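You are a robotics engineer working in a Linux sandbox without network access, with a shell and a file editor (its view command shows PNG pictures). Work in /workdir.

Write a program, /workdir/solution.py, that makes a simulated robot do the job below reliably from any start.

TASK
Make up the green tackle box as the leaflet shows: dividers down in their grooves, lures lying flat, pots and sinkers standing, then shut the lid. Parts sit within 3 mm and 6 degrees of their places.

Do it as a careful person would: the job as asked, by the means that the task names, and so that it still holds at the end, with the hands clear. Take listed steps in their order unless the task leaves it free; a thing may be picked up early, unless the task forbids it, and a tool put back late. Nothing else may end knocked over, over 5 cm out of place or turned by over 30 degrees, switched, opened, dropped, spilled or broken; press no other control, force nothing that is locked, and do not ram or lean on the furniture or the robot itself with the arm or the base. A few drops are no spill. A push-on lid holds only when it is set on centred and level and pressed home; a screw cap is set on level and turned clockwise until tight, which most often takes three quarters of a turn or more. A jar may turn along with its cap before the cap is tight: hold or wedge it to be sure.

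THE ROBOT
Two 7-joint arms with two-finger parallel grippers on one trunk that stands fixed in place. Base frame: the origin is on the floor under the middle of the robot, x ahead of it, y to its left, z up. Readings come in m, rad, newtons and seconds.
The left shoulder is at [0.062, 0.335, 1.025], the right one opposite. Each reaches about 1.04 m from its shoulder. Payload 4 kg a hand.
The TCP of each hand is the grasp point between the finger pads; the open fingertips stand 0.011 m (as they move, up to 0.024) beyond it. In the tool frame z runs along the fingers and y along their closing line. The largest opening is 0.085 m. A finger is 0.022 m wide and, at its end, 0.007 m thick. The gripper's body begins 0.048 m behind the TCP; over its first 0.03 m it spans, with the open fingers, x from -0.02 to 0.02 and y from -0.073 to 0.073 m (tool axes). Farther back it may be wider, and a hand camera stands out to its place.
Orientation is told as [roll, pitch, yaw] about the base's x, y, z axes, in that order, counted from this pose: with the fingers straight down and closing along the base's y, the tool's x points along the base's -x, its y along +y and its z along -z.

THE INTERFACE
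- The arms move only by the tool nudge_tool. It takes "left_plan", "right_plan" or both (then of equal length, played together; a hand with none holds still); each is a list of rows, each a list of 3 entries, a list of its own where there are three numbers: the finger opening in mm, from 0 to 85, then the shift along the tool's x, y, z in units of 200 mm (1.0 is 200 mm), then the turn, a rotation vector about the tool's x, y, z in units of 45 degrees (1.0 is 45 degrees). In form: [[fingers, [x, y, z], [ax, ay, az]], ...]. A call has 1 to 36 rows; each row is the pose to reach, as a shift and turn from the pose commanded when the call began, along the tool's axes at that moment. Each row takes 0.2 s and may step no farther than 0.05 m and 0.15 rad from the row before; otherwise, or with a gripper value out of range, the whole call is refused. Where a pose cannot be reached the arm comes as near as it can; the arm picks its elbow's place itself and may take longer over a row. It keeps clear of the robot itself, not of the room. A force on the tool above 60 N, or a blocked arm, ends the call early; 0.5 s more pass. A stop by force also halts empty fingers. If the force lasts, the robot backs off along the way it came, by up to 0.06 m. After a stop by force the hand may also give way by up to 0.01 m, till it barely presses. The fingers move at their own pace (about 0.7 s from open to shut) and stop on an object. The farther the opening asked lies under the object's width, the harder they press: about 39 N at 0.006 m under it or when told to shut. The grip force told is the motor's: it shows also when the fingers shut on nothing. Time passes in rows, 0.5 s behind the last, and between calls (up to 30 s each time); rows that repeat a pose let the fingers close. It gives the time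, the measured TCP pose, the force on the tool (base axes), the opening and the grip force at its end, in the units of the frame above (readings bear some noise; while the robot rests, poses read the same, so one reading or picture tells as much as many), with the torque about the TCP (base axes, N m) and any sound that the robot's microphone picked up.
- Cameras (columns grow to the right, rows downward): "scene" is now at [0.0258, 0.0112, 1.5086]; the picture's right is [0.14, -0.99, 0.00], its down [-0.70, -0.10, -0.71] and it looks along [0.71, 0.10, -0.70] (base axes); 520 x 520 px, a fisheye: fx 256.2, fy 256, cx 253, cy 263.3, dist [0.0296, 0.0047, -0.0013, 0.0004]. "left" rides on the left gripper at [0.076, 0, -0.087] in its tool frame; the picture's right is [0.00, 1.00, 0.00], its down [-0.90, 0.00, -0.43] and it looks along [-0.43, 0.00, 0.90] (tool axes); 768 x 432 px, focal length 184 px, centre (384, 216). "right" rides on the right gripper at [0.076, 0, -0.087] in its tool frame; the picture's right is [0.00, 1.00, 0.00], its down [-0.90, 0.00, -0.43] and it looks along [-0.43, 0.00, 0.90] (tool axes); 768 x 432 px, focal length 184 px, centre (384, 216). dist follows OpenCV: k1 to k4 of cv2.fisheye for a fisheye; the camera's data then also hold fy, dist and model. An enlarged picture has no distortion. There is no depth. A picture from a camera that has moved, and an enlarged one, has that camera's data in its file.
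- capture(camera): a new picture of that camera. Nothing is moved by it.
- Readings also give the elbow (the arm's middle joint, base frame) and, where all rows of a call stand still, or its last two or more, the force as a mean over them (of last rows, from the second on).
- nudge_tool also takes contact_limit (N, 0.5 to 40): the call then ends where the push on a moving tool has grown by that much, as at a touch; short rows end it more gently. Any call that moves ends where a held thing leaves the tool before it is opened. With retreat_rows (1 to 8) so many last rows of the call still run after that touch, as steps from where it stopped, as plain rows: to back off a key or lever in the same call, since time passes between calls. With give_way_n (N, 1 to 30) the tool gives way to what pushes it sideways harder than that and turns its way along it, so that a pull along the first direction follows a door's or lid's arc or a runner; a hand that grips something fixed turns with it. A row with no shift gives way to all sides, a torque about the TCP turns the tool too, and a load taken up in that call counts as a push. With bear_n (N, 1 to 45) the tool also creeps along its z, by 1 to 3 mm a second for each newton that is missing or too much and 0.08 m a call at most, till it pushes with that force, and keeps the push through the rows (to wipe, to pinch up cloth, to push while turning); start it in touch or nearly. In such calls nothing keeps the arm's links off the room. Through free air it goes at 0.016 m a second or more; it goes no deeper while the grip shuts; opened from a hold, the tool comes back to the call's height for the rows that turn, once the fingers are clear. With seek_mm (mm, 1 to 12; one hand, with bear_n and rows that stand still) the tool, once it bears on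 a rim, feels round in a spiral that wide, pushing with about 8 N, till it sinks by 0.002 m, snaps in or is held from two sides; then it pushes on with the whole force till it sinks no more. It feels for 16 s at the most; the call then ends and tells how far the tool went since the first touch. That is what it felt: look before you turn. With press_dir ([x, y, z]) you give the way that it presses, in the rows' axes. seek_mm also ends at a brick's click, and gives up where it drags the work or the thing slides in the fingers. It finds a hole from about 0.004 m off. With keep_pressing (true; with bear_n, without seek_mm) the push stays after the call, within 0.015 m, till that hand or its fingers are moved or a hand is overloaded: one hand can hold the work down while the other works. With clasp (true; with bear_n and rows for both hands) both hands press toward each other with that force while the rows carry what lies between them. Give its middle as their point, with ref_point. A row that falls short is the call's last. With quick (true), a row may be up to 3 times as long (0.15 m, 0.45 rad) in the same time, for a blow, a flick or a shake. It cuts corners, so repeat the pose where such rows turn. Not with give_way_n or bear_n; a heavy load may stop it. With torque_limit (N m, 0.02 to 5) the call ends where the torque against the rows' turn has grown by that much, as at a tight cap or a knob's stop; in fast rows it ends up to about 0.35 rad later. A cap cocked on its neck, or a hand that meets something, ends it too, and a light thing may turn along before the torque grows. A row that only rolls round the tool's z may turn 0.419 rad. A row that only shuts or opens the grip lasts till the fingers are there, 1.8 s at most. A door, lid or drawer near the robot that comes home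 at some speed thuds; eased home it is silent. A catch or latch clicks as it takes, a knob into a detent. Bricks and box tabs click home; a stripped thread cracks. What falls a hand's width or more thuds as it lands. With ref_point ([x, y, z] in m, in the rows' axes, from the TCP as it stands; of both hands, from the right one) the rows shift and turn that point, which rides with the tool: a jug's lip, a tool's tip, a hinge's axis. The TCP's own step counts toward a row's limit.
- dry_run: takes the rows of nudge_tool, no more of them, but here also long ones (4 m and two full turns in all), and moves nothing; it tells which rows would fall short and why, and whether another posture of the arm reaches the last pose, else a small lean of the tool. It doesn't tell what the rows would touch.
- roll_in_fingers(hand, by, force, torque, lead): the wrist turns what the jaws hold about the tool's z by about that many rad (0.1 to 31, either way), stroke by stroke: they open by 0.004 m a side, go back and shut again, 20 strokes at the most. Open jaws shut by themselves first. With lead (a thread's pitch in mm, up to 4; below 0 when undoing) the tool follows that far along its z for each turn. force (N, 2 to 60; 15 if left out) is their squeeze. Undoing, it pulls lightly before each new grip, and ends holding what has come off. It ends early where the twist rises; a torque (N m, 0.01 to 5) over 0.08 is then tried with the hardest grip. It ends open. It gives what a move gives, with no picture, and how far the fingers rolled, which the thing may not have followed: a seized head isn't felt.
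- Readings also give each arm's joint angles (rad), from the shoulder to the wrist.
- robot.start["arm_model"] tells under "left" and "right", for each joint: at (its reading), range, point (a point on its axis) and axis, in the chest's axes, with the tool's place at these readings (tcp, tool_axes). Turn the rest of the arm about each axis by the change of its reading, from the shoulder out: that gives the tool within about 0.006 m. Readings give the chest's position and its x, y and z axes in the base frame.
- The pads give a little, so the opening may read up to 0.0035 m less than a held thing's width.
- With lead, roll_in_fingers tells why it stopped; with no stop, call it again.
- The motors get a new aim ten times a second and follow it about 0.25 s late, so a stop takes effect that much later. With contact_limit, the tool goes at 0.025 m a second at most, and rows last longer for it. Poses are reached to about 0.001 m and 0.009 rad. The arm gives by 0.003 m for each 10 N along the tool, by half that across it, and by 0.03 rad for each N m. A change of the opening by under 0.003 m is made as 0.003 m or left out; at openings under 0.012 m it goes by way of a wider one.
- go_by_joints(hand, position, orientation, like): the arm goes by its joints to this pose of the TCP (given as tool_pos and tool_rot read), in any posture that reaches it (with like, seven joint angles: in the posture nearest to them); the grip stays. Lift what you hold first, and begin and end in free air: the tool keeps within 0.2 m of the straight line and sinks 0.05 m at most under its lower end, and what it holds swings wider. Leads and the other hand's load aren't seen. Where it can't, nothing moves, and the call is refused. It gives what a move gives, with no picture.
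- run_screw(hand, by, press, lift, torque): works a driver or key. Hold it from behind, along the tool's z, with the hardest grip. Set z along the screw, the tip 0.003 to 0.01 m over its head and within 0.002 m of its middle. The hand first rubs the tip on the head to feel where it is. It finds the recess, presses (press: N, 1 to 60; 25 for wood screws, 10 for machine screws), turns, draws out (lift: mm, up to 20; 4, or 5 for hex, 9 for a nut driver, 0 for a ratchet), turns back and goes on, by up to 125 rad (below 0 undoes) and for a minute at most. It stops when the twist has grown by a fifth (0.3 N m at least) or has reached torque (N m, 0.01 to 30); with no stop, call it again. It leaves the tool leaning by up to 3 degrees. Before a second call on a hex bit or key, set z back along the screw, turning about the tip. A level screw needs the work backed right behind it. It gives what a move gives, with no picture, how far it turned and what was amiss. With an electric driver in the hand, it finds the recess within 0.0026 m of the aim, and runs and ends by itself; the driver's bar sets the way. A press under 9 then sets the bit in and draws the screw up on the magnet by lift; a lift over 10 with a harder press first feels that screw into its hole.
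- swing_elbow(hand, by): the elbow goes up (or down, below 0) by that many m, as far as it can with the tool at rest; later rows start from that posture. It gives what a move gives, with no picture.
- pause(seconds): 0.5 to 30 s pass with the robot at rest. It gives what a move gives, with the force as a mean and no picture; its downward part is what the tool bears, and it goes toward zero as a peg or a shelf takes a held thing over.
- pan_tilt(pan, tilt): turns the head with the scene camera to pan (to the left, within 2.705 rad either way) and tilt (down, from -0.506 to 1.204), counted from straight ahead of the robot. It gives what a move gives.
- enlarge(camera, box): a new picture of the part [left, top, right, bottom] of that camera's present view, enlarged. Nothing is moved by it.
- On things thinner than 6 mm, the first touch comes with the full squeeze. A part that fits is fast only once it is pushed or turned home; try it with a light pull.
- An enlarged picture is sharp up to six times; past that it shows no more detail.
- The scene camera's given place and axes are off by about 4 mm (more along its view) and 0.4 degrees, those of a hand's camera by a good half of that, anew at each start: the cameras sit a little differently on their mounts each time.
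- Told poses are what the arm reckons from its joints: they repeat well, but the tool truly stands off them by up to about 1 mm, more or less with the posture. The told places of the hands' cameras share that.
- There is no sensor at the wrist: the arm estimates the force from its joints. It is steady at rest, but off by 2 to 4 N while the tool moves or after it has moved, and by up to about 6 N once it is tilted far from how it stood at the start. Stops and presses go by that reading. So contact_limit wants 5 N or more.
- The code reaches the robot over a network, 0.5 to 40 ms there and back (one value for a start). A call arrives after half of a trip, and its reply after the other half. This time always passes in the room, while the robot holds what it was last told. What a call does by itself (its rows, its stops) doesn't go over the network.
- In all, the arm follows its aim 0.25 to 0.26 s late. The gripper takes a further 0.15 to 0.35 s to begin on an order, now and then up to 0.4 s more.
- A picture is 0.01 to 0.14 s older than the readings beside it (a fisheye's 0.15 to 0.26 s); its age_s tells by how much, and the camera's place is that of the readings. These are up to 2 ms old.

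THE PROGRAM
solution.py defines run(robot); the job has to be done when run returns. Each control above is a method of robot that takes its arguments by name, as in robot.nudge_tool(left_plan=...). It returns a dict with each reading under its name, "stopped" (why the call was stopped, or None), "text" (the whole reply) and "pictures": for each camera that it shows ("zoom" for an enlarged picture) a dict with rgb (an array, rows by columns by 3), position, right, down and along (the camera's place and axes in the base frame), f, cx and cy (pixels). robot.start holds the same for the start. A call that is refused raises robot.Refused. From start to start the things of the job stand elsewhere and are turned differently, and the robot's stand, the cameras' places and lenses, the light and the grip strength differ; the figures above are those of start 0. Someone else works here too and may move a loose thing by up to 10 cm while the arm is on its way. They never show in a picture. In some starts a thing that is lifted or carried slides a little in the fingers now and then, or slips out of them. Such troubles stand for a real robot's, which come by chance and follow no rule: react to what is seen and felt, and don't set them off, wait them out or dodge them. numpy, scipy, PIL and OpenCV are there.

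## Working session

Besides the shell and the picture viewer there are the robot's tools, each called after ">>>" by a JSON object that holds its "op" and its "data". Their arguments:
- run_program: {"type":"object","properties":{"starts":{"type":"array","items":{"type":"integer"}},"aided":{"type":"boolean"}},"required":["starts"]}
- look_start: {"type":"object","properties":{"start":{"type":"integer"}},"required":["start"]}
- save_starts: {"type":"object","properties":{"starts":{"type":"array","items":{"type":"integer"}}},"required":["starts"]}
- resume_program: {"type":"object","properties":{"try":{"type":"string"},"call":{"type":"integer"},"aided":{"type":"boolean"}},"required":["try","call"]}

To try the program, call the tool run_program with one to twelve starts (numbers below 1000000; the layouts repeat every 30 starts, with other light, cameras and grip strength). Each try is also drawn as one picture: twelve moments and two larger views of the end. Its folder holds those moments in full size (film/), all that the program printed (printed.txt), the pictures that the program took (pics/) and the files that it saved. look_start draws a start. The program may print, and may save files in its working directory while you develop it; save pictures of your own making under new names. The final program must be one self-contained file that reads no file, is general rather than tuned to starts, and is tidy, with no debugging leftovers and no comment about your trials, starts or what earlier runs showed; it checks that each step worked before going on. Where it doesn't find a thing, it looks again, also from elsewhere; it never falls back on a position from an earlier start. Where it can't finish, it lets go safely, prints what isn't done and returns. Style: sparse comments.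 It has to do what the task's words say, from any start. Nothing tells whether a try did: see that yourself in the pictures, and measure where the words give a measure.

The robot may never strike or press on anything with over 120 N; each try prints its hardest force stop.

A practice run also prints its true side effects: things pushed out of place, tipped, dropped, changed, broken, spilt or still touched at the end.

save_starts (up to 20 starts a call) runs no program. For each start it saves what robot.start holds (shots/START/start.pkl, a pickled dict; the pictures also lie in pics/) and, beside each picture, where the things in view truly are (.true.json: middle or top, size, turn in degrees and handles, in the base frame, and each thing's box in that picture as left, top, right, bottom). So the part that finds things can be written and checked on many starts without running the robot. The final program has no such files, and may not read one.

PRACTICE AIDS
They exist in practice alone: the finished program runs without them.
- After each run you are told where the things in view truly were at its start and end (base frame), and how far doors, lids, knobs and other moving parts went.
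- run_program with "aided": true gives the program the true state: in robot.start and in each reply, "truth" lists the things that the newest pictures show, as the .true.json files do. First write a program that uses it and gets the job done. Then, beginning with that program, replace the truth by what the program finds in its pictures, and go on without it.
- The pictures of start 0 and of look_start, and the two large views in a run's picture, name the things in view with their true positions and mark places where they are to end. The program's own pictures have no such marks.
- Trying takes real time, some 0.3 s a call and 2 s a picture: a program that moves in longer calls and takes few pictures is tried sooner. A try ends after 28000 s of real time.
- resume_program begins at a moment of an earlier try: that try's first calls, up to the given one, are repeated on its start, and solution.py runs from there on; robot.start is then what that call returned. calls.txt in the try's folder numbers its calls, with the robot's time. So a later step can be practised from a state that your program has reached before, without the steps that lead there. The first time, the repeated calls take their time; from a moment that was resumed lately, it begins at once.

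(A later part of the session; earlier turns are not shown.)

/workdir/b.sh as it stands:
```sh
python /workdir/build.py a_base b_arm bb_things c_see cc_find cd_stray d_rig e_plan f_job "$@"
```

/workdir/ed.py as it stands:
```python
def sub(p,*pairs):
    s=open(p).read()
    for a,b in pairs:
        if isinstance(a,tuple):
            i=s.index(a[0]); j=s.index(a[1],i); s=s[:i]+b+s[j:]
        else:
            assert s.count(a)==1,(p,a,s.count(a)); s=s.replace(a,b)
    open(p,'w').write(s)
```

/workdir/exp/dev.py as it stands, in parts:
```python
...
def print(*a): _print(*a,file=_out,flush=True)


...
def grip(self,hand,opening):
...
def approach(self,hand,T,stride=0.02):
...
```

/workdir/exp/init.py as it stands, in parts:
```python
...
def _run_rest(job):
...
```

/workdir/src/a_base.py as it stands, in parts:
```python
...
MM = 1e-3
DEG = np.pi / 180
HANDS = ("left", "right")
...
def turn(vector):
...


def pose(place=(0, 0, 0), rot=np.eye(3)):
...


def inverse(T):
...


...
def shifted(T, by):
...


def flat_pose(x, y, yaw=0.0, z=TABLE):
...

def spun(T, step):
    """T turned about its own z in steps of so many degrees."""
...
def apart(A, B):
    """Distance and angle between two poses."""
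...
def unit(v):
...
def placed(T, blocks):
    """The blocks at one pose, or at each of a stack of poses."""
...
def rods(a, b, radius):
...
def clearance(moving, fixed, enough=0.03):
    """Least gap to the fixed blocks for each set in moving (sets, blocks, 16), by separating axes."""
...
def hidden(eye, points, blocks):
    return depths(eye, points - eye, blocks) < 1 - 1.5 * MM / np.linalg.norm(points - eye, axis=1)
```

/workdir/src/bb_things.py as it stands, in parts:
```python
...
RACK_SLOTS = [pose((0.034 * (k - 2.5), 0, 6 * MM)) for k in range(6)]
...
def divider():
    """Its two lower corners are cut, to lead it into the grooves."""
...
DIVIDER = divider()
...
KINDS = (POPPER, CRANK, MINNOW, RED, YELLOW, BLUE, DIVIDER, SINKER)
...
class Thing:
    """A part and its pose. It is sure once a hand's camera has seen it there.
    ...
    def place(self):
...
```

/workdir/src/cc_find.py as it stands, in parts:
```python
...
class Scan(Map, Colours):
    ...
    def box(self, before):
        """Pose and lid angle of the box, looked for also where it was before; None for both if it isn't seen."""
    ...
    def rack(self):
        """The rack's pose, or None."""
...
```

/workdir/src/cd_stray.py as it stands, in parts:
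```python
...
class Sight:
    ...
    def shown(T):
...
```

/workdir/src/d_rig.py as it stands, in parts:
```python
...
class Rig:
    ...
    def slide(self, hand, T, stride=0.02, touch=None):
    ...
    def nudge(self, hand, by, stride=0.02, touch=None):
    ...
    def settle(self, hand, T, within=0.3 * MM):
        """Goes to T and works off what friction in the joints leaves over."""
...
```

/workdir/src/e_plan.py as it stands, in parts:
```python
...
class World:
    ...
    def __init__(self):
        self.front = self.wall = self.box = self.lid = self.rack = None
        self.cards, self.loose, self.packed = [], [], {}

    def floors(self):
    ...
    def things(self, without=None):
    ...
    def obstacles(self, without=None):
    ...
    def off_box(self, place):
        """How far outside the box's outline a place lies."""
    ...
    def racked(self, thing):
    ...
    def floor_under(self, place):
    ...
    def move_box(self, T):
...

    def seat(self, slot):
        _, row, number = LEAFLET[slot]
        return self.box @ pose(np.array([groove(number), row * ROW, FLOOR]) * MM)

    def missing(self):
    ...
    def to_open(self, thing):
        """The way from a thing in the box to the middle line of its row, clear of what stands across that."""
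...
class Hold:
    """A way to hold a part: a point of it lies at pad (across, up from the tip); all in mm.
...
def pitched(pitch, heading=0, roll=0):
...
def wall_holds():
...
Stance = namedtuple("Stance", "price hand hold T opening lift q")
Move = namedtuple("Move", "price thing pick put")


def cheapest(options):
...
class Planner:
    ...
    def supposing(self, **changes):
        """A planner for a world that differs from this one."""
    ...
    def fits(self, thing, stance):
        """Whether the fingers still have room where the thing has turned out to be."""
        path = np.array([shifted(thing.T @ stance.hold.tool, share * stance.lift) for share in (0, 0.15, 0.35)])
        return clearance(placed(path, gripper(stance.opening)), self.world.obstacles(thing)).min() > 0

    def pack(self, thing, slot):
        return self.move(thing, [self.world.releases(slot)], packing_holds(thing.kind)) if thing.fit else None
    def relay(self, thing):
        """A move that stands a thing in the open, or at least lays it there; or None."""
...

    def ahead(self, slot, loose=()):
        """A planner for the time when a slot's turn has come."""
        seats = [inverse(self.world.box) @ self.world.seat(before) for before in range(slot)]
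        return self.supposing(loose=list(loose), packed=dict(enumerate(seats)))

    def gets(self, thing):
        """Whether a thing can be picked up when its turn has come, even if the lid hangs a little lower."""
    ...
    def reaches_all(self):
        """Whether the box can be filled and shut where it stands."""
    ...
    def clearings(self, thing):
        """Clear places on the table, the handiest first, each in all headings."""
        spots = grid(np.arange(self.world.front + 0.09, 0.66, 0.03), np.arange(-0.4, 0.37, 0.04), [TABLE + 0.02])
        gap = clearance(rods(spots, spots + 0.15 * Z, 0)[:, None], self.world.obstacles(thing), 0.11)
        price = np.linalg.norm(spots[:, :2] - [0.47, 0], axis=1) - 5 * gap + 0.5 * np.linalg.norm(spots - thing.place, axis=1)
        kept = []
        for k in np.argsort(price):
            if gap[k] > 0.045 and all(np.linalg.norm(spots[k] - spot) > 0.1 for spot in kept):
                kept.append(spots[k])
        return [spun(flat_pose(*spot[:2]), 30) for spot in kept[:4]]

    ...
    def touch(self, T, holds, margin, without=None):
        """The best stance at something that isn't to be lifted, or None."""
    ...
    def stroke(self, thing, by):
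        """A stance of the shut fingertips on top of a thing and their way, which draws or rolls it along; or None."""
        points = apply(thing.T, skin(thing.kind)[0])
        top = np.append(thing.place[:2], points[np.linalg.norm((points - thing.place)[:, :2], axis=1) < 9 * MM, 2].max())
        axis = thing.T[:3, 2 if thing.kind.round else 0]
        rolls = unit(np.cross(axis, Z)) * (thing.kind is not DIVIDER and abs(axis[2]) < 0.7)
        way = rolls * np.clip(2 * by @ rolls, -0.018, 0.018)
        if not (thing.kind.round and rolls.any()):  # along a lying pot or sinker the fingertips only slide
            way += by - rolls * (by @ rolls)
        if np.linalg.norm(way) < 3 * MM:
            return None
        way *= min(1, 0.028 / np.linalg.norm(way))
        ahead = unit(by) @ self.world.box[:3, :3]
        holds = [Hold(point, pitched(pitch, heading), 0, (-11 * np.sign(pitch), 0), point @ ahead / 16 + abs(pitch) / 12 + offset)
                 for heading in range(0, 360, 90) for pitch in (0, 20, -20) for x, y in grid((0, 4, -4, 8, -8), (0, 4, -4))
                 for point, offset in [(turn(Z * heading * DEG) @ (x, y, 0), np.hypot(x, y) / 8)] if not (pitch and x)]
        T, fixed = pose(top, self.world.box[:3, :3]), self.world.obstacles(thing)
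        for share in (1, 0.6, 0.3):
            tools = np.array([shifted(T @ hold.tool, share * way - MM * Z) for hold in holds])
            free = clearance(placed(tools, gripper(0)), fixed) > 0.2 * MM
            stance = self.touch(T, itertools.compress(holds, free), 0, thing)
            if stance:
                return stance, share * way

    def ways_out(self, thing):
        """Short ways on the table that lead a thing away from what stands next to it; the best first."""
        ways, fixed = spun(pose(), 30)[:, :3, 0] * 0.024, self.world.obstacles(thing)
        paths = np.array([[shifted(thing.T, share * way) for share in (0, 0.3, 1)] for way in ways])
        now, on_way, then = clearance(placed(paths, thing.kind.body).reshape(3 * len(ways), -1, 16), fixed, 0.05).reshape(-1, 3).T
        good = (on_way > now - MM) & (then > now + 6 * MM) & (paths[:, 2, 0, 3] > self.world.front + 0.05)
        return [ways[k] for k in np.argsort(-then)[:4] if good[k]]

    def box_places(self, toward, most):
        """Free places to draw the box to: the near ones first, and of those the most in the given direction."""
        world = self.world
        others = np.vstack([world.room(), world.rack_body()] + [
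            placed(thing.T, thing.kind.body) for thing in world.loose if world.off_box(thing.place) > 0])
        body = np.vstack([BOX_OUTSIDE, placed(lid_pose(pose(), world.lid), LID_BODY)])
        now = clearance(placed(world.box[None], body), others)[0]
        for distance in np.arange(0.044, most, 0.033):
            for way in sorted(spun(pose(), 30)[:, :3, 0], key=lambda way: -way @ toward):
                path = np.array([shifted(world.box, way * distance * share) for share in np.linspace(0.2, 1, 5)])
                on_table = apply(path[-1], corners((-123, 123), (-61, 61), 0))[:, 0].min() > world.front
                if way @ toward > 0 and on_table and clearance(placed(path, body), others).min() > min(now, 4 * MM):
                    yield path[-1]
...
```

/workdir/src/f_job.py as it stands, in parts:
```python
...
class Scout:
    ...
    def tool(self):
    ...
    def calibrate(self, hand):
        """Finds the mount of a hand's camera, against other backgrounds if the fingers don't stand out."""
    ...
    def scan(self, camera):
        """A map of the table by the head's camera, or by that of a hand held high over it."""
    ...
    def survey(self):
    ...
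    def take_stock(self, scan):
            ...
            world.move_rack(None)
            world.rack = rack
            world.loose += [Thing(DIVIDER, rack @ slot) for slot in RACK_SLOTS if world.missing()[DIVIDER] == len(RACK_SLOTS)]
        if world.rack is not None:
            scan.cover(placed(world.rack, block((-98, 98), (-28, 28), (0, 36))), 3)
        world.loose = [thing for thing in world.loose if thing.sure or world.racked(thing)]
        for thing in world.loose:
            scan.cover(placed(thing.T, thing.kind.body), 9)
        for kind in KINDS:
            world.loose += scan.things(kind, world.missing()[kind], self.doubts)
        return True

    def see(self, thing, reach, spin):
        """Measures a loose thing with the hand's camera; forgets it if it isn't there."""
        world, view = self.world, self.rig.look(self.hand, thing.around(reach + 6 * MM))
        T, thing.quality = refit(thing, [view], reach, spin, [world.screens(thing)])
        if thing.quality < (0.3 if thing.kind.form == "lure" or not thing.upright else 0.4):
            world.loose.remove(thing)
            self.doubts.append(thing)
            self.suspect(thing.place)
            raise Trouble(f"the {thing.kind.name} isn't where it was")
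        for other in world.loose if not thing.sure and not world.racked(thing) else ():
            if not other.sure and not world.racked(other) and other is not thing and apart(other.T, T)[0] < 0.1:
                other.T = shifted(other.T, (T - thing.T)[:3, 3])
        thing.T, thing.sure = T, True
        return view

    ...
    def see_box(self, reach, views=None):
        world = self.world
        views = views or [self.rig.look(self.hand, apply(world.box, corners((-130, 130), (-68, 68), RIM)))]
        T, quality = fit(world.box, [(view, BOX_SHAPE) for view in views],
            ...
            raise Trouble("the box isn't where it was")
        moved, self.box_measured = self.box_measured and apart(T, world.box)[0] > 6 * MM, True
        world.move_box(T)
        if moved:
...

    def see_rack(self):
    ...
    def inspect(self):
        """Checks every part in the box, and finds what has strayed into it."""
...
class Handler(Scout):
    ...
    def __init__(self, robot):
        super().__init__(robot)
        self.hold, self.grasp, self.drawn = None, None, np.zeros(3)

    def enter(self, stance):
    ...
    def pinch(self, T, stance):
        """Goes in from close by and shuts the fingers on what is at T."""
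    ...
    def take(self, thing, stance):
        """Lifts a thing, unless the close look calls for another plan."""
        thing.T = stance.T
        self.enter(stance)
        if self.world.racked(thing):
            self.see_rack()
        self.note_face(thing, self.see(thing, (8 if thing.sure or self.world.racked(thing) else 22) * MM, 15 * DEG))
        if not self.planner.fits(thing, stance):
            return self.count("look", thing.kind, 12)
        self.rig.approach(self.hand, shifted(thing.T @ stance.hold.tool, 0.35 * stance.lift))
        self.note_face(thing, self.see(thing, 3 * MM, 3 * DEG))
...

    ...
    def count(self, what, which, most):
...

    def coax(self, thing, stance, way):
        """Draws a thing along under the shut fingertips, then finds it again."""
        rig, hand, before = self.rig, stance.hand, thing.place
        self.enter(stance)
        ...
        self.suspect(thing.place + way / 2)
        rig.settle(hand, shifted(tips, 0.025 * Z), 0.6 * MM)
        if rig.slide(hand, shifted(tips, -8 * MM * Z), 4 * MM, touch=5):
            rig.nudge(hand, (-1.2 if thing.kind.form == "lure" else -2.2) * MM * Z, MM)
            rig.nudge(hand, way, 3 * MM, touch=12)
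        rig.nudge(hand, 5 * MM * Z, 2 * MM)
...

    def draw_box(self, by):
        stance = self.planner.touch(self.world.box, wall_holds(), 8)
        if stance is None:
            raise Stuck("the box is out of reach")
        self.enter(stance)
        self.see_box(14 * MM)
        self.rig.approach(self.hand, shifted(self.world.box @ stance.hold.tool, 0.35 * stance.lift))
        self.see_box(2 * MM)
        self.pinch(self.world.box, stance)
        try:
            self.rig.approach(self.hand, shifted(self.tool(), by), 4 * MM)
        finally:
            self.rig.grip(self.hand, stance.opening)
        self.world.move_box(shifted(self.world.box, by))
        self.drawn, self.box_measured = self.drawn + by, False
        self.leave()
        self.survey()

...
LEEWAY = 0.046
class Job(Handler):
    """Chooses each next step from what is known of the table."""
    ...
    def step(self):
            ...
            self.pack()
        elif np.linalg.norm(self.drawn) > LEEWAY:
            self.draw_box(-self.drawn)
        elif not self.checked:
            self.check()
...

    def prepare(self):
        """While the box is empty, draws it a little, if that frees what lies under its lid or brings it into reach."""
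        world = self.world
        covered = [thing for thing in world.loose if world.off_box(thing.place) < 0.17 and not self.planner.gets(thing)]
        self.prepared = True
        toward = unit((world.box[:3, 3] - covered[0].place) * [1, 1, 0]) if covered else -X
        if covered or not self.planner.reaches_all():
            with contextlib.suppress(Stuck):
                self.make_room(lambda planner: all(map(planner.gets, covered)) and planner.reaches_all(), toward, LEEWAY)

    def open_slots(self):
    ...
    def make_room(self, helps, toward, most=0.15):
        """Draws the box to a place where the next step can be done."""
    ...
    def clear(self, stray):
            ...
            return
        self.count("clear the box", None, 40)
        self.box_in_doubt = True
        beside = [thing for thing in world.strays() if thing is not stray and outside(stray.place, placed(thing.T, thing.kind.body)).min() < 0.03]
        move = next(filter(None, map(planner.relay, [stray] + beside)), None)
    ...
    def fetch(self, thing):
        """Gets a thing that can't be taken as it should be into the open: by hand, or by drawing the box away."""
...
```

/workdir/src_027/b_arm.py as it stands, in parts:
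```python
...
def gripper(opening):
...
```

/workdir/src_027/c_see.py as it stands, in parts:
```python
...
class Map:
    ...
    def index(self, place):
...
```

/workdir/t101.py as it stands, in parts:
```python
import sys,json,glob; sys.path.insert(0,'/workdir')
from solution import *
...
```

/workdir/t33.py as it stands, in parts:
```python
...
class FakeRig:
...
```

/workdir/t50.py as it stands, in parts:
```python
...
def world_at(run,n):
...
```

```bash
cd /workdir && cat > /tmp/e.py <<'E'
import sys; sys.path.insert(0,'/workdir')
from ed import sub
sub('/workdir/src/a_base.py',
("1 - 1.5 * MM / np.linalg.norm(points - eye, axis=1)","1 - 1.5 * MM / (np.linalg.norm(points - eye, axis=1) + 1e-9)"))
sub('/workdir/src/e_plan.py',
("        self.cards, self.loose, self.packed = [], [], {}\n","        self.cards, self.loose, self.packed, self.drawn = [], [], {}, np.zeros(3)\n"),
('''    def seat(self, slot):
''','''    def correct(self, place, reach, by):
        """Passes a correction on to the things near a place that only a survey has shown."""
        for thing in self.loose:
            if not thing.sure and not self.racked(thing) and np.linalg.norm(thing.place - place) < reach:
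                thing.T = shifted(thing.T, by * [1, 1, 0])

    def seat(self, slot):
'''),
('''self.world.obstacles(thing)).min() > 0

    def pack(''','''self.world.obstacles(thing)).min() > -0.3 * MM

    def pack('''),
('''    def ahead(self, slot, loose=()):''','''    def undrawn(self):
        """A planner for the box where it stood before it was drawn."""
        return self.supposing(box=shifted(self.world.box, -self.world.drawn))

    def ahead(self, slot, loose=()):'''),
('''        gap = clearance(rods(spots, spots + 0.15 * Z, 0)[:, None], self.world.obstacles(thing), 0.11)
''','''        fixed = np.vstack([self.world.obstacles(thing), self.undrawn().world.obstacles(thing)])
        gap = clearance(rods(spots, spots + 0.15 * Z, 0)[:, None], fixed, 0.11)
'''),
('''        """A stance of the shut fingertips on top of a thing and their way, which draws or rolls it along; or None."""
''','''        """A stance of the shut fingertips on top of a thing and their way, which draws or rolls it along; or None."""
        if thing.kind is DIVIDER and abs(thing.T[2, 0]) > 0.99:
            return self.poke(thing, by)
'''),
('''            if stance:
                return stance, share * way

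''','''            if stance:
                return Stroke(stance, share * way, (1.2 if thing.kind.form == "lure" else 2.2) * MM)

    def poke(self, divider, by):
        """Like a stroke, for a divider that lies flat: one finger pushes at an edge, if need be slantwise."""
        others, fixed, found = self.world.obstacles(divider), self.world.obstacles(), []
        flat = flat_pose(*divider.place[:2], np.arctan2(*divider.T[1::-1, 1]), self.world.floor_under(divider.place) + MM)
        for T, half in zip(spun(flat, 90), (27.5, 14.75) * 2):
            ahead, aside, _ = by @ T[:3, :3]
            ways = [T[:3, :3] @ [far, np.clip(aside, -0.65 * far, 0.65 * far), 0] for far in np.arange(max(ahead, 0.012), 0, -MM)]
            room = clearance(placed(np.array([shifted(divider.T, way) for way in ways]), DIVIDER.body), others)
            way = next(itertools.compress(ways, room > -0.5 * MM), np.zeros(3))
            holds = [Hold((-half - 0.8 - face, y, 0), pitched(pitch, heading), width, (-11 * np.sign(pitch), 0), abs(y) / 6 + abs(pitch) / 8)
                     for width in range(0, 86, 12) for face in (-width / 2, width / 2 + 6.5)
                     for heading in (90, 270) for pitch in (0, 12, -12) for y in (0, 4, -4, 8, -8)]
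            way = way * (1 + 2 * MM / (np.linalg.norm(way) + MM))
            paths = np.array([[shifted(T @ hold.tool, share * way) for share in (0.5, 1)] for hold in holds])
            free = [clearance(placed(path, gripper(hold.width)), others).min() > 0 for path, hold in zip(paths, holds)]
            if way @ unit(by) > MM and (stance := self.touch(T, itertools.compress(holds, free), 0)):
                found.append(Stroke(stance, way, -0.7 * MM))
        return min(found, key=lambda stroke: np.linalg.norm(stroke.way - by), default=None)

'''),
('''Move = namedtuple("Move", "price thing pick put")
''','''Move = namedtuple("Move", "price thing pick put")
Stroke = namedtuple("Stroke", "stance way press")
'''),
("others, fixed, found = self.world.obstacles(divider), self.world.obstacles(), []","others, found = self.world.obstacles(divider), []"))
sub('/workdir/src/f_job.py',
('''        for kind in KINDS:
            world.loose += scan.things(kind, world.missing()[kind], self.doubts)
''','''        for kind in KINDS:
            world.loose += scan.things(kind, world.missing()[kind], self.doubts)
        world.correct(box[:3, 3], 0.24, (world.box - box)[:3, 3])
'''),
('''        for other in world.loose if not thing.sure and not world.racked(thing) else ():
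            if not other.sure and not world.racked(other) and other is not thing and apart(other.T, T)[0] < 0.1:
                other.T = shifted(other.T, (T - thing.T)[:3, 3])
''','''        if not thing.sure and not world.racked(thing):
            world.correct(thing.place, 0.1, (T - thing.T)[:3, 3])
'''),
('''        moved, self.box_measured = self.box_measured and apart(T, world.box)[0] > 6 * MM, True
''','''        if not self.box_measured:
            world.correct(T[:3, 3], 0.24, (T - world.box)[:3, 3])
        moved, self.box_measured = self.box_measured and apart(T, world.box)[0] > 6 * MM, True
'''),
("self.hold, self.grasp, self.drawn = None, None, np.zeros(3)","self.hold, self.grasp = None, None"),
('''        thing.T = stance.T
        self.enter(stance)
        if self.world.racked(thing):
            self.see_rack()
''','''        thing.T, boxed = stance.T, self.world.off_box(thing.place) < 0
        self.enter(stance)
        if self.world.racked(thing):
            self.see_rack()
        elif boxed:
            self.see_box(14 * MM)
'''),
('''            return self.count("look", thing.kind, 12)
''','''            stance.hold.price += 0.3
            return self.count("look", thing.kind, 16)
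        self.box_in_doubt |= boxed
'''),
('''        self.count("clear the box", None, 40)
        self.box_in_doubt = True
''','''        self.count("clear the box", None, 40)
'''),
('''    def coax(self, thing, stance, way):
        """Draws a thing along under the shut fingertips, then finds it again."""
''','''    def coax(self, thing, stance, way, press):
        """Feels down to a thing or to the floor beside it, and goes along with the fingertips that much deeper."""
'''),
('''        rig.settle(hand, shifted(tips, 0.025 * Z), 0.6 * MM)
        if rig.slide(hand, shifted(tips, -8 * MM * Z), 4 * MM, touch=5):
            rig.nudge(hand, (-1.2 if thing.kind.form == "lure" else -2.2) * MM * Z, MM)
''','''        for above in (0.032, 0.006) if press < 0 else (0.025,):
            rig.settle(hand, shifted(tips, above * Z), 0.5 * MM)
        if rig.slide(hand, shifted(tips, -8 * MM * Z), 4 * MM, touch=5):
            rig.nudge(hand, -press * Z, MM)
'''),
('''        try:
            self.rig.approach(self.hand, shifted(self.tool(), by), 4 * MM)
        finally:
            self.rig.grip(self.hand, stance.opening)
        self.world.move_box(shifted(self.world.box, by))
        self.drawn, self.box_measured = self.drawn + by, False
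''','''        start = self.tool()
        try:
            self.rig.approach(self.hand, shifted(start, by), 4 * MM)
        finally:
            gone = (self.tool() - start)[:3, 3] * [1, 1, 0]
            world.move_box(shifted(world.box, gone))
            world.drawn, self.box_measured = world.drawn + gone, False
            self.rig.grip(self.hand, stance.opening)
'''),
('''    def draw_box(self, by):
        stance = self.planner.touch(self.world.box, wall_holds(), 8)
''','''    def draw_box(self, by):
        world = self.world
        stance = self.planner.touch(world.box, wall_holds(), 8)
'''),
('''shifted(self.world.box @ stance.hold.tool, 0.35 * stance.lift))
        self.see_box(2 * MM)
        self.pinch(self.world.box, stance)''','''shifted(world.box @ stance.hold.tool, 0.35 * stance.lift))
        self.see_box(2 * MM)
        self.pinch(world.box, stance)'''),
('''        elif np.linalg.norm(self.drawn) > LEEWAY:
            self.draw_box(-self.drawn)
''','''        elif np.linalg.norm(world.drawn) > LEEWAY:
            self.draw_box(-world.drawn)
'''),
('''        """While the box is empty, draws it a little, if that frees what lies under its lid or brings it into reach."""
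        world = self.world
        covered = [thing for thing in world.loose if world.off_box(thing.place) < 0.17 and not self.planner.gets(thing)]
        self.prepared = True
        toward = unit((world.box[:3, 3] - covered[0].place) * [1, 1, 0]) if covered else -X
        if covered or not self.planner.reaches_all():
            with contextlib.suppress(Stuck):
                self.make_room(lambda planner: all(map(planner.gets, covered)) and planner.reaches_all(), toward, LEEWAY)
''','''        """While the box is empty, frees what lies under its lid and brings it into reach, without leaving it far off."""
        world, far = self.world, np.linalg.norm(self.world.drawn) > LEEWAY
        then = self.planner.undrawn() if far else self.planner
        covered = [thing for thing in world.loose if then.world.off_box(thing.place) < 0.17 and not then.gets(thing)]
        toward = unit((world.box[:3, 3] - covered[0].place) * [1, 1, 0]) if covered else -X
        self.tries["prepare", None] += 1
        with contextlib.suppress(Stuck):
            if not world.drawn.any() and self.tries["prepare", None] < 3 and (covered or not then.reaches_all()):
                return self.make_room(lambda planner: all(map(planner.gets, covered)) and planner.reaches_all(), toward, LEEWAY)
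        with contextlib.suppress(Stuck):
            if covered and self.tries["prepare", None] < 8:
                return self.fetch(covered[0])
        self.prepared = True
        if far:
            self.draw_box(-world.drawn)
'''))
E
python /tmp/e.py; cat > t108.py <<'E'
from t50 import *
import time
w,e=world_at('059_start219',101); P=Planner(FakeRig(),w)
d=[t for t in w.loose if t.kind is DIVIDER and w.off_box(t.place)<0]
print(d,[t.kind.name for t in w.loose],w.packed.keys())
for x,y,yaw in [(86,26,0),(82,19.5,0),(90,29.5,0),(92,22,0),(92,37,0),(54,30,0),(-92,-29,0),(-90,-36,5),(-88,30,10),(88,-22,-12),(83,-29,0)]:
    t=Thing(DIVIDER,w.box@pose(np.array([x,y,4])*MM,turn(Z*(90+yaw)*DEG))@DIVIDER.fallen,sure=True); w.loose.append(t)
    t0=time.time(); m=P.relay(t); by=w.to_open(t); s=None if m else P.stroke(t,by)
    print(x,y,yaw,'relay' if m else '', 'by',(by@w.box[:3,:3]/MM).round(1), s and ((s.way@w.box[:3,:3]/MM).round(1),s.stance.opening,round(s.stance.price,1)),f'{time.time()-t0:.1f}s')
    w.loose.remove(t)
E
python t108.py
```

```text
[<t0.Thing object at 0x7fc465ebd2b0>] ['divider', 'divider', 'divider', 'divider', 'white popper', 'orange crank', 'green minnow', 'red bead pot', 'yellow shot pot', 'blue swivel pot', 'sinker', 'sinker', 'sinker', 'divider'] dict_keys([])
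86 26 0  by [-13.3   3.5   0. ] None 20.9s
82 19.5 0  by [-9.3 10.   0. ] (array([-13.6,   8.8,   0. ]), np.int64(84), np.float64(1.7)) 21.7s
90 29.5 0  by [-17.3   0.    0. ] (array([-7.5, 11.5,  0. ]), np.int64(84), np.float64(1.3)) 21.9s
92 22 0  by [-19.3   7.5   0. ] (array([-2.8, -4.3,  0. ]), np.int64(72), np.float64(1.7)) 21.4s
92 37 0  by [-19.3  -7.5   0. ] (array([-2.8,  4.3,  0. ]), np.int64(84), np.float64(1.3)) 21.9s
54 30 0  by [18.7 -0.5  0. ] (array([ 7.5, 11.5,  0. ]), np.int64(84), np.float64(1.3)) 22.4s
-92 -29 0  by [20.  -0.5  0. ] (array([  8.2, -12.6,   0. ]), np.int64(36), np.float64(1.7)) 24.6s
-90 -36 5  by [18.   6.5  0. ] (array([ 3.2, -4. ,  0. ]), np.int64(84), np.float64(1.7)) 25.5s
-88 30 10  by [15.5 -0.5  0. ] (array([3.5, 8.2, 0. ]), np.int64(84), np.float64(1.3)) 24.1s
88 -22 -12  by [-16.   -7.5   0. ] None 20.4s
83 -29 0  by [-11.   -0.5   0. ] (array([-13.8,  -0.6,   0. ]), np.int64(84), np.float64(1.7)) 25.8s
```

```bash
cd /workdir && python - <<'E'
s=open('src/e_plan.py').read()
a=s.index("    def poke(self"); b=s.index("    def ways_out")
s=s[:a]+'''    def poke(self, divider, by):
        """Like a stroke, for a divider that lies flat: one finger pushes at an edge, if need be slantwise."""
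        others, found = self.world.obstacles(divider), []
        flat = flat_pose(*divider.place[:2], np.arctan2(*divider.T[1::-1, 1]), self.world.floor_under(divider.place) + MM)
        for T, half in zip(spun(flat, 90), (27.5, 14.75) * 2):
            ahead, aside, _ = by @ T[:3, :3]
            ways = np.array([[far, np.clip(aside, -0.65 * far, 0.65 * far), 0] for far in np.arange(max(ahead, 0.012), 0, -MM)]) @ T[:3, :3].T
            room = clearance(placed(np.array([shifted(divider.T, way) for way in ways]), DIVIDER.body), others)
            way = next(itertools.compress(ways, room > -0.5 * MM), np.zeros(3))
            way, holds = way + 2 * MM * unit(way), []
            for width in range(0, 86, 12) if way @ unit(by) > MM else ():
                tips = [Hold((-half - 0.6 - face, y, 0), pitched(pitch, heading), width, (-11 * np.sign(pitch), 0), abs(y) / 6 + abs(pitch) / 8)
                        for face in (-width / 2, width / 2 + 6.5) for heading in (90, 270) for pitch in (0, 12, -12) for y in range(-8, 9, 2)]
                paths = np.array([[shifted(T @ hold.tool, share * way) for share in (0, 0.5, 1)] for hold in tips])
                holds += itertools.compress(tips, clearance(placed(paths, gripper(width)).reshape(len(tips), -1, 16), others) > 0.2 * MM)
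            if stance := self.touch(T, sorted(holds, key=lambda hold: hold.price)[:60], 0):
                found.append(Stroke(stance, way, -0.7 * MM))
        return min(found, key=lambda stroke: np.linalg.norm(stroke.way - by), default=None)

'''+s[b:]
open('src/e_plan.py','w').write(s)
E
sed -i 's/m=P.relay(t); by/m=None; by/' t108.py; python t108.py
```

```text
[<t0.Thing object at 0x7f048227d2b0>] ['divider', 'divider', 'divider', 'divider', 'white popper', 'orange crank', 'green minnow', 'red bead pot', 'yellow shot pot', 'blue swivel pot', 'sinker', 'sinker', 'sinker', 'divider'] dict_keys([])
86 26 0  by [-13.3   3.5   0. ] (array([-5.6, -8.7,  0. ]), np.int64(72), np.float64(2.2)) 1.4s
82 19.5 0  by [-9.3 10.   0. ] (array([-13.7,   8.9,   0. ]), np.int64(24), np.float64(2.2)) 2.1s
90 29.5 0  by [-17.3   0.    0. ] (array([-7.6, 11.7,  0. ]), np.int64(84), np.float64(1.4)) 2.3s
92 22 0  by [-19.3   7.5   0. ] (array([-3. , -4.7,  0. ]), np.int64(72), np.float64(1.9)) 1.9s
92 37 0  by [-19.3  -7.5   0. ] (array([-3. ,  4.7,  0. ]), np.int64(84), np.float64(1.4)) 1.7s
54 30 0  by [18.7 -0.5  0. ] (array([ 7.6, 11.7,  0. ]), np.int64(84), np.float64(1.5)) 2.4s
-92 -29 0  by [20.  -0.5  0. ] (array([  8.2, -12.7,   0. ]), np.int64(36), np.float64(1.9)) 3.2s
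-90 -36 5  by [18.   6.5  0. ] (array([ 3.4, -4.4,  0. ]), np.int64(84), np.float64(1.9)) 1.8s
-88 30 10  by [15.5 -0.5  0. ] (array([3.6, 8.4, 0. ]), np.int64(84), np.float64(1.5)) 2.4s
88 -22 -12  by [-16.   -7.5   0. ] None 0.8s
83 -29 0  by [-11.   -0.5   0. ] (array([-14. ,  -0.6,   0. ]), np.int64(84), np.float64(1.9)) 4.5s
```

```bash
cd /workdir && cat > /tmp/e.py <<'E'
import sys; sys.path.insert(0,'/workdir')
from ed import sub
sub('/workdir/src/e_plan.py',
('''                paths = np.array([[shifted(T @ hold.tool, share * way) for share in (0, 0.5, 1)] for hold in tips])
                holds += itertools.compress(tips, clearance(placed(paths, gripper(width)).reshape(len(tips), -1, 16), others) > 0.2 * MM)
''','''                gaps = [clearance(placed(shifted(T, share * way) @ [hold.tool for hold in tips], gripper(width)), blocks)
                        for share, blocks in ((0, self.world.obstacles()), (0.5, others), (1, others))]
                holds += itertools.compress(tips, np.min(gaps, axis=0) > 0.2 * MM)
'''),
("sorted(holds, key=lambda hold: hold.price)[:60]","sorted(holds, key=lambda hold: hold.price)[:40]"))
E
python /tmp/e.py; python t108.py | tail -11; cat > exp/x.py <<'E'
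def main(robot):
    global TMAX
    job=Job(robot); rig=job.rig; w=job.world
    for h in HANDS: job.calibrate(h)
    job.survey(); w.loose=[t for t in w.loose if not w.racked(t)]; w.loose+=[Thing(DIVIDER,w.rack@s) for s in RACK_SLOTS[:4]]; w.packed[0]=inverse(w.box)@w.seat(0); job.inspect()
    job.prepared=True; TMAX=750
    try: _run_rest(job)
    except Stuck as e: print(e)
E
sh b.sh exp/dev.py exp/init.py exp/x.py
```

```text
86 26 0  by [-13.3   3.5   0. ] (array([-5.6, -8.7,  0. ]), np.int64(72), np.float64(2.2)) 1.3s
82 19.5 0  by [-9.3 10.   0. ] (array([-13.7,   8.9,   0. ]), np.int64(24), np.float64(2.2)) 1.5s
90 29.5 0  by [-17.3   0.    0. ] (array([-7.6, 11.7,  0. ]), np.int64(84), np.float64(1.4)) 1.9s
92 22 0  by [-19.3   7.5   0. ] (array([-3. , -4.7,  0. ]), np.int64(72), np.float64(1.9)) 1.8s
92 37 0  by [-19.3  -7.5   0. ] (array([-3. ,  4.7,  0. ]), np.int64(84), np.float64(1.4)) 1.8s
54 30 0  by [18.7 -0.5  0. ] (array([ 7.6, 11.7,  0. ]), np.int64(84), np.float64(1.5)) 2.1s
-92 -29 0  by [20.  -0.5  0. ] (array([  8.2, -12.7,   0. ]), np.int64(36), np.float64(1.9)) 2.5s
-90 -36 5  by [18.   6.5  0. ] (array([ 3.4, -4.4,  0. ]), np.int64(84), np.float64(1.9)) 1.8s
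-88 30 10  by [15.5 -0.5  0. ] (array([3.6, 8.4, 0. ]), np.int64(84), np.float64(1.5)) 2.0s
88 -22 -12  by [-16.   -7.5   0. ] None 0.8s
83 -29 0  by [-11.   -0.5   0. ] (array([-14. ,  -0.6,   0. ]), np.int64(84), np.float64(1.9)) 3.3s
```

>>> {"op": "resume_program", "data": {"try": "059_start219", "call": 83, "aided": true}}

```text
start 219: the program ran to its end; ended at 784 s after 368 calls; force stops 0; side effects: none; picture: runs/063_start219/film.png
truly, at the start (base frame, m): green tackle box middle [0.575, 0.029, 0.757], turned -90.0 degrees; box divider middle [0.408, 0.436, 0.761], turned -80.0 degrees; box divider middle [0.414, 0.403, 0.761], turned -80.0 degrees; box divider middle [0.42, 0.369, 0.761], turned -80.0 degrees; box divider middle [0.426, 0.336, 0.761], turned -80.0 degrees; box divider middle [0.432, 0.302, 0.761], turned -80.0 degrees; box divider middle [0.438, 0.269, 0.761], turned -80.0 degrees; green minnow lure middle [0.576, 0.495, 0.748], turned 66.0 degrees; white popper lure middle [0.542, 0.401, 0.748], turned 142.0 degrees; orange crank lure middle [0.635, 0.229, 0.748], turned -82.0 degrees; yellow shot pot middle [0.462, 0.045, 0.753], turned 35.0 degrees; blue swivel pot middle [0.503, -0.163, 0.753], turned 29.0 degrees; red bead pot middle [0.474, -0.302, 0.753], turned -140.0 degrees; bell sinker middle [0.46, -0.022, 0.753], turned 89.0 degrees; bell sinker middle [0.575, -0.156, 0.753], turned 149.0 degrees; bell sinker middle [0.554, -0.334, 0.753], turned 72.0 degrees
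truly, at the end (base frame, m): green tackle box middle [0.575, 0.029, 0.757], turned -90.0 degrees; box divider middle [0.604, -0.043, 0.759], turned 90.0 degrees; box divider middle [0.435, 0.386, 0.756], turned -165.0 degrees; box divider middle [0.604, -0.067, 0.759], turned 90.0 degrees; box divider middle [0.417, 0.162, 0.741], turned 112.0 degrees; box divider middle [0.394, -0.12, 0.755], turned 90.0 degrees; box divider middle [0.605, 0.053, 0.759], turned 90.0 degrees; green minnow lure middle [0.576, 0.495, 0.748], turned 66.0 degrees; white popper lure middle [0.542, 0.401, 0.748], turned 142.0 degrees; orange crank lure middle [0.635, 0.229, 0.748], turned -82.0 degrees; yellow shot pot middle [0.462, 0.045, 0.753], turned 35.0 degrees; blue swivel pot middle [0.503, -0.163, 0.753], turned 29.0 degrees; red bead pot middle [0.474, -0.302, 0.753], turned -140.0 degrees; bell sinker middle [0.575, -0.156, 0.753], turned 149.0 degrees; bell sinker middle [0.554, -0.334, 0.753], turned 72.0 degrees; tackle box lid middle [0.675, 0.029, 0.825], turned to 125.0 degrees (shut 0.0, open 125.0)
truly, parts that move: tackle box lid turns from 0 (shut) to 125 (open) degrees: 125 at the start, 125 to 125 on the way, 125 at the end
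```

```bash
cd /workdir && grep -v "see q" runs/063_start219/log.txt | tail -n +5 | cut -c1-200 | head -80
```

```text
[22 128s] inspect
      locate divider [86. 26.  5.] t90 q0.80 err [-0. -0.  0.] t90 1.7s
      locate divider [86. 26.  5.] t90 q0.78 err [-0.  1.  0.] t90 5.3s
      book 0 [0.1 0.3 0.3] -0.0 q0.88 
      book 2 [ -5.7 -17.7   1.2] 0.0 q0.78 LOOSE
[41 176s] clear divider@[ 0.601 -0.056  0.745] box[86. 26.  5.] tilt90
[41 176s] coax divider@[ 0.601 -0.056  0.745] box[86. 26.  5.] tilt90 left p2.3 w84 o84 lean0 [0.007 0.009 0.   ] 
   [49 214s] stopped in row 4 (left hand): touch
[54 219s] inspect
      locate divider [83. 36.  5.] t90 q0.83 err [ 0. -0. -0.] t90 2.7s
      locate divider [82. 36.  5.] t90 q0.81 err [ 0. -0. -0.] t90 3.7s
      book 0 [0.2 0.3 0.2] 0.0 q0.89 
      book 2 [-10.7  -7.9   1.2] 0.0 q0.81 LOOSE
[72 263s] clear divider@[ 0.611 -0.053  0.745] box[82. 36.  5.] tilt90
[72 263s] coax divider@[ 0.611 -0.053  0.745] box[82. 36.  5.] tilt90 right p2.4 w24 o24 lean0 [-0.008  0.013  0.   ] 
   [87 306s] stopped in row 4 (right hand): touch
[92 312s] inspect
      locate divider [69. 32.  5.] t90 q0.80 err [ 0.  0. -0.] t90 2.3s
      locate divider [69. 32.  5.] t90 q0.75 err [ 0.  0. -0.] t90 3.8s
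      book 0 [0.2 0.3 0.4] 0.0 q0.88 
      book 1 [  0.1 -11.9   1.2] 0.0 q0.75 LOOSE
[110 355s] clear divider@[ 0.607 -0.04   0.745] box[69. 32.  5.] tilt90
[110 355s] take divider@[ 0.607 -0.04   0.745] box[69. 32.  5.] tilt90 left p4.1 w55 o59 lean0
      pinch 49.5->54.8 18N [ 1. -1.  3.]
[124 384s] put left p0.7 w55 o64 lean0
   [134 400s] stopped in row 3 (left hand): touch
[138 404s] inspect
      book 0 [0.2 0.3 0.3] -0.0 q0.89 
[147 428s] take divider@[0.435 0.262 0.761] left p0.4 w2.5 o19.5 lean0
Looking again the divider isn't where it was
[151 437s] survey
      stock True missing [] lid 125 whi0.88 ora0.88 gre0.86 red0.86 yel0.88 blu0.83 sin0.80 sin0.80 sin0.79
[158 440s] search [0.438 0.269 0.75 ]
      locate divider [-374. -160.   21.] t0 q0.88 err [ 0. -0. -0.] t0 1.8s
[167 468s] take divider@[0.432 0.302 0.761] left p0.4 w2.5 o19.5 lean0
Looking again the divider isn't where it was
[171 480s] survey
      stock True missing [] lid 125 whi0.88 ora0.88 gre0.86 red0.86 yel0.85 blu0.83 sin0.80 sin0.79 sin0.79
[178 483s] search [0.432 0.302 0.75 ]
      locate divider [-407. -166.   21.] t0 q0.87 err [-0.  0. -0.] t0 1.2s
[187 510s] take divider@[0.426 0.336 0.761] left p0.4 w2.5 o19.5 lean0
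      pinch 0.0->2.4 27N [-2. -0.  0.]
[199 531s] put left p0.2 w2.5 o9.0 lean0
   [202 535s] stopped (left hand): the held thing left the tool
Looking again stopped (left hand): the held thing left the tool; the commanded pose is now the measured one
[203 536s] survey
      stock True missing [] lid 125 whi0.87 ora0.88 gre0.86 red0.86 yel0.88 blu0.82 sin0.80 sin0.79 sin0.77
[210 539s] confirm divider@[0.418 0.163 0.741] tilt90
      locate divider [-133. -157.    2.] t90 q0.79 err [0. 0. 0.] t90 1.3s
[220 566s] take divider@[0.408 0.436 0.761] left p0.4 w2.5 o19.5 lean0
      pinch 0.0->2.4 26N [ 0. -1. -1.]
[238 591s] put left p0.3 w2.5 o9.0 lean0
   [255 612s] stopped in row 5 (left hand): touch
      book 1 [ 0.3 -0.2  0. ] -0.3 q0.93 
[260 615s] take divider@[0.414 0.403 0.761] left p0.4 w2.5 o19.5 lean12
      pinch 0.0->2.4 26N [-0. -1.  0.]
[276 636s] put left p0.7 w2.5 o9.0 lean12
   [277 638s] stopped (left hand): the held thing left the tool
Looking again stopped (left hand): the held thing left the tool; the commanded pose is now the measured one
[278 639s] survey
      stock True missing [] lid 125 whi0.87 ora0.88 gre0.86 red0.86 yel0.88 blu0.82 sin0.81 sin0.81 sin0.78
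[285 641s] search [0.425 0.349 0.75 ]
      locate divider [-360. -140.   17.] t90 q0.88 err [-1.  0.  1.] t90 1.2s
      locate divider [-360. -139.   18.] t98 q0.55 err [-0.  0.  2.] t90 2.7s
[303 686s] take divider@[0.42  0.369 0.761] left p1.1 w2.5 o19.5 lean0
      pinch 0.0->2.4 26N [-1. -0.  0.]
[319 710s] put left p0.9 w2.5 o9.0 lean0
      book 2 [0.  0.2 0. ] 0.2 q0.93 
[337 733s] take divider@[ 0.393 -0.12   0.741] tilt90 left p2.5 w55 o72 lean45
      pinch 49.5->54.8 19N [1. 2. 4.]
[351 756s] put left p0.7 w55 o64 lean45
   [361 780s] stopped in row 3 (left hand): touch
dev time limit
END divid 0,-1,z19,t0 | divid -261,-110,z16,t90 | divid 0,-1,z19,t0 | divid -37,-128,z1,t90 | divid 125,-152,z15,t0 | divid 0,1,z19,t0 | minno -394,-28,z8,t3,y-24 | poppe -444,-3,z8,t3,y52 | crank -18
```

```bash
cd /workdir && grep -n -A9 "take sinker" runs/059_start215/log.txt | cut -c1-150 | tail -45; tail -1 runs/059_start215/log.txt; grep -n "popper" runs/059_start216/log.txt | cut -c1-220; grep -h "book 1[234] " runs/059_*/log.txt | awk '{print $2,$3,$4,$5,$6}' | tr -d '[]' | awk '{printf "%s:%s,%s ",$1,$2,$3}'
```

```text
93:[429 489s] take sinker@[ 0.358 -0.149  0.751] left p0.7 w16.3 o33.3 lean45
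94-      see q0.78 [-0.2  0.1] t0
95-      see q0.66 [-0.2  0.2] t0
96-      pinch 10.8->16.0 26N [ 1.  2. -0.]
97-[447 516s] put left p3.6 w16.3 o20.3 lean45
98-      see q0.71 [-0.5 -0.2] t0
99-      book 12 [-0.4 -2.2 -0. ] 0.0 q0.71 LOOSE
100-[466 546s] clear sinker@[0.593 0.023 0.754] box[84. 27. 15.]
101-      book 12 [-0.4 -2.2 -0. ] 0.0 q0.71 
102:[466 546s] take sinker@[ 0.463 -0.112  0.751] right p1.0 w16.3 o33.3 lean45
103-      see q0.73 [0.  0.2] t0
104-      see q0.70 [-0.2  0.6] t0
105-      pinch 10.8->16.0 26N [-0.  0. -0.]
106-[482 577s] put right p3.4 w16.3 o20.3 lean45
107-      see q0.75 [ 0.4 -0.2] t0
108-      book 13 [-0.8 -1.  -0. ] 0.0 q0.75 
109:[502 606s] take sinker@[ 0.426 -0.318  0.751] left p0.8 w16.3 o33.3 lean45
110-      see q0.72 [-0.8 -0.5] t0
111-      see q0.69 [-0.  -0.3] t0
112-      pinch 10.8->16.0 24N [ 0. -0. -1.]
113-[516 634s] put left p3.0 w16.3 o20.3 lean45
114-      see q0.71 [-0.4  0.1] t0
115-      book 14 [ 0.9 -0.3 -0. ] -0.0 q0.71 
116-[534 651s] check
117-[534 651s] inspect
118-      book 0 [0.1 0.2 0.3] 0.0 q0.90 
END divid 1,0,z19,t0 | divid 0,-0,z19,t0 | divid -0,-1,z19,t0 | divid 0,-1,z19,t0 | divid 0,0,z19,t0 | divid 0,-0,z19,t0 | minno 0,-1,z12,t3,y0 | poppe 1,-0,z12,t3,y0 | crank 0,-0,z12,t3,y0 | shot -0,-0,z17,t0 | swive -0,0,z17,t0 | bead -0,-0,z17,t0 | sinke -1,-2,z17,t0 | sinke 0,-0,z17,t0 | sinke -1,-3,z17,t0
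104:[435 652s] take white popper@[0.497 0.333 0.748] left p-0.5 w22 o39 lean0
114:      locate white popper [ -11. -438.    9.] t0 q0.85 err [-0. -2.  0.] t172 3.0s
115:      locate white popper [ -11. -438.    9.] t0 q0.79 err [-0. -2.  0.] t172 5.6s
116: likenan likenan likenan likenan likenan likenan likenan likenan[476 723s] take white popper@[0.384 0.425 0.748] left p1.3 w22 o39 lean12
125:[503 763s] confirm white popper@[0.505 0.221 0.748]
126:      locate white popper [-102. -222.    9.] t0 q0.78 err [ 0. -1.  0.] t164 5.2s
127: likenan likenan likenan likenan likenan likenan likenan likenan like0.74 likenan likenan likenan[513 790s] take white popper@[0.498 0.221 0.748] left p-0.4 w22 o39 lean0
135:[541 827s] flatten white popper@[0.347 0.01  0.751] box[ 72. -29.  12.]
146:[559 850s] clear white popper@[0.347 0.006 0.751] box[ 73. -26.  12.]
147:[559 850s] shove white popper@[0.347 0.006 0.751] box[ 73. -26.  12.] right p3.5 w10.239505958441722 o13.739505958441722 lean0
225:[827 1185s] flatten white popper@[0.349 0.011 0.751] box[ 71. -30.  12.]
12:0.3,0.8 13:1.2,-0.2 14:0.5,0.5 12:0.6,0.4 13:0.9,0.2 14:0.2,1. 12:0.6,0.5 13:1.,0.2 14:0.1,0.9 12:0.7,-0.9 13:0.1,0.1 14:0.9,2.3 14:0.9,2.3 12:0.8,-0.9 13:0.3,0.1 14:0.2,2.4 12:0.8,1.1 13:0.,-0.2 14:0.8,-1.8 12:1.,4.5 13:-0.1,3.7 14:-1.5,-0.4 12:1.,4.5 14:-1.4,-0.3 12:1.,4.5 13:-0.,3.8 12:1.,4.5 14:-1.4,-0.4 12:1.,4.5 13:0.,3.8 12:1.,4.5 14:-1.4,-0.3 12:1.,4.5 13:-0.,3.7 12:1.,4.5 14:-1.4,-0.3 13:0.,3.7 12:1.1,4.6 13:-1.2,3.3 13:-1.2,3.3 14:-1.4,-0.3 12:0.6,4.4 13:-0.2,3.7 12:0.6,4.4 14:-1.4,-0.4 12:0.8,4.4 13:-0.1,3.6 12:0.8,4.4 14:-1.4,-0.3 12:0.8,4.5 13:-0.1,3.7 12:0.8,4.5 14:-1.3,-0.3 12:0.7,4.5 13:-0.2,3.7 12:0.7,4.5 14:-1.4,-0.3 12:0.7,4.5 13:-0.3,3.7 12:0.7,4.5 14:-1.3,-0.3 12:0.6,4.4 13:-0.2,3.6 12:0.6,4.4 14:-1.4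,-0.3 12:0.7,4.5 13:-0.2,3.7 12:0.7,4.5 14:-1.4,-0.3 12:0.6,4.4 13:-0.3,3.6 12:0.6,4.4 14:-1.3,-0.3 12:0.7,4.5 13:-0.1,3.8 12:0.7,4.5 12:0.1,2. 13:-0.2,1.1 14:-0.6,-0.1 12:0.7,1.9 13:0.3,1. 14:-0.8,0.2 12:0.7,1.9 13:0.2,1. 14:-0.8,0.2 12:-1.,1.2 13:-0.8,-0.1 14:0.6,0.4 12:-0.2,1.2 13:-0.2,0.4 14:0.1,0.1 12:0.4,-0.9 13:0.9,1. 14:0.3,-0.3 12:0.5,-0.8 13:1.3,1.1 14:-0.8,-0.5 12:0.7,-0.9 13:1.3,1.1 14:-0.7,-0.5 12:-0.4,-2.2 12:-0.4,-2.2 13:-0.8,-1. 14:0.9,-0.3 12:-0.1,-2. 13:-0.7,-1.3 14:0.5,0. 12:-0.2,-2.1 13:-0.6,-1.3 14:0.5,0. 12:0.2,-0.6 13:-0.8,-1.3 14:0.7,-1.8 12:0.9,-0.5 13:0.1,-1.1 14:0.4,-1.6 12:-0.9,-0.9 13:-1.,-0.3 14:0.,-0.5 12:-0.7,-0.9 13:-0.7,-0.3 14:-0.1,-0.4 12:-0.2,-0.1 13:-0.,-0.1 14:0.8,0.8 12:0.6,0.3 13:0.5,0. 14:0.1,0.5 12:0.,0.2 13:0.2,0.5 12:0.2,0.1 13:0.1,0.3 12:0.,0.2 13:0.1,0.4 
```

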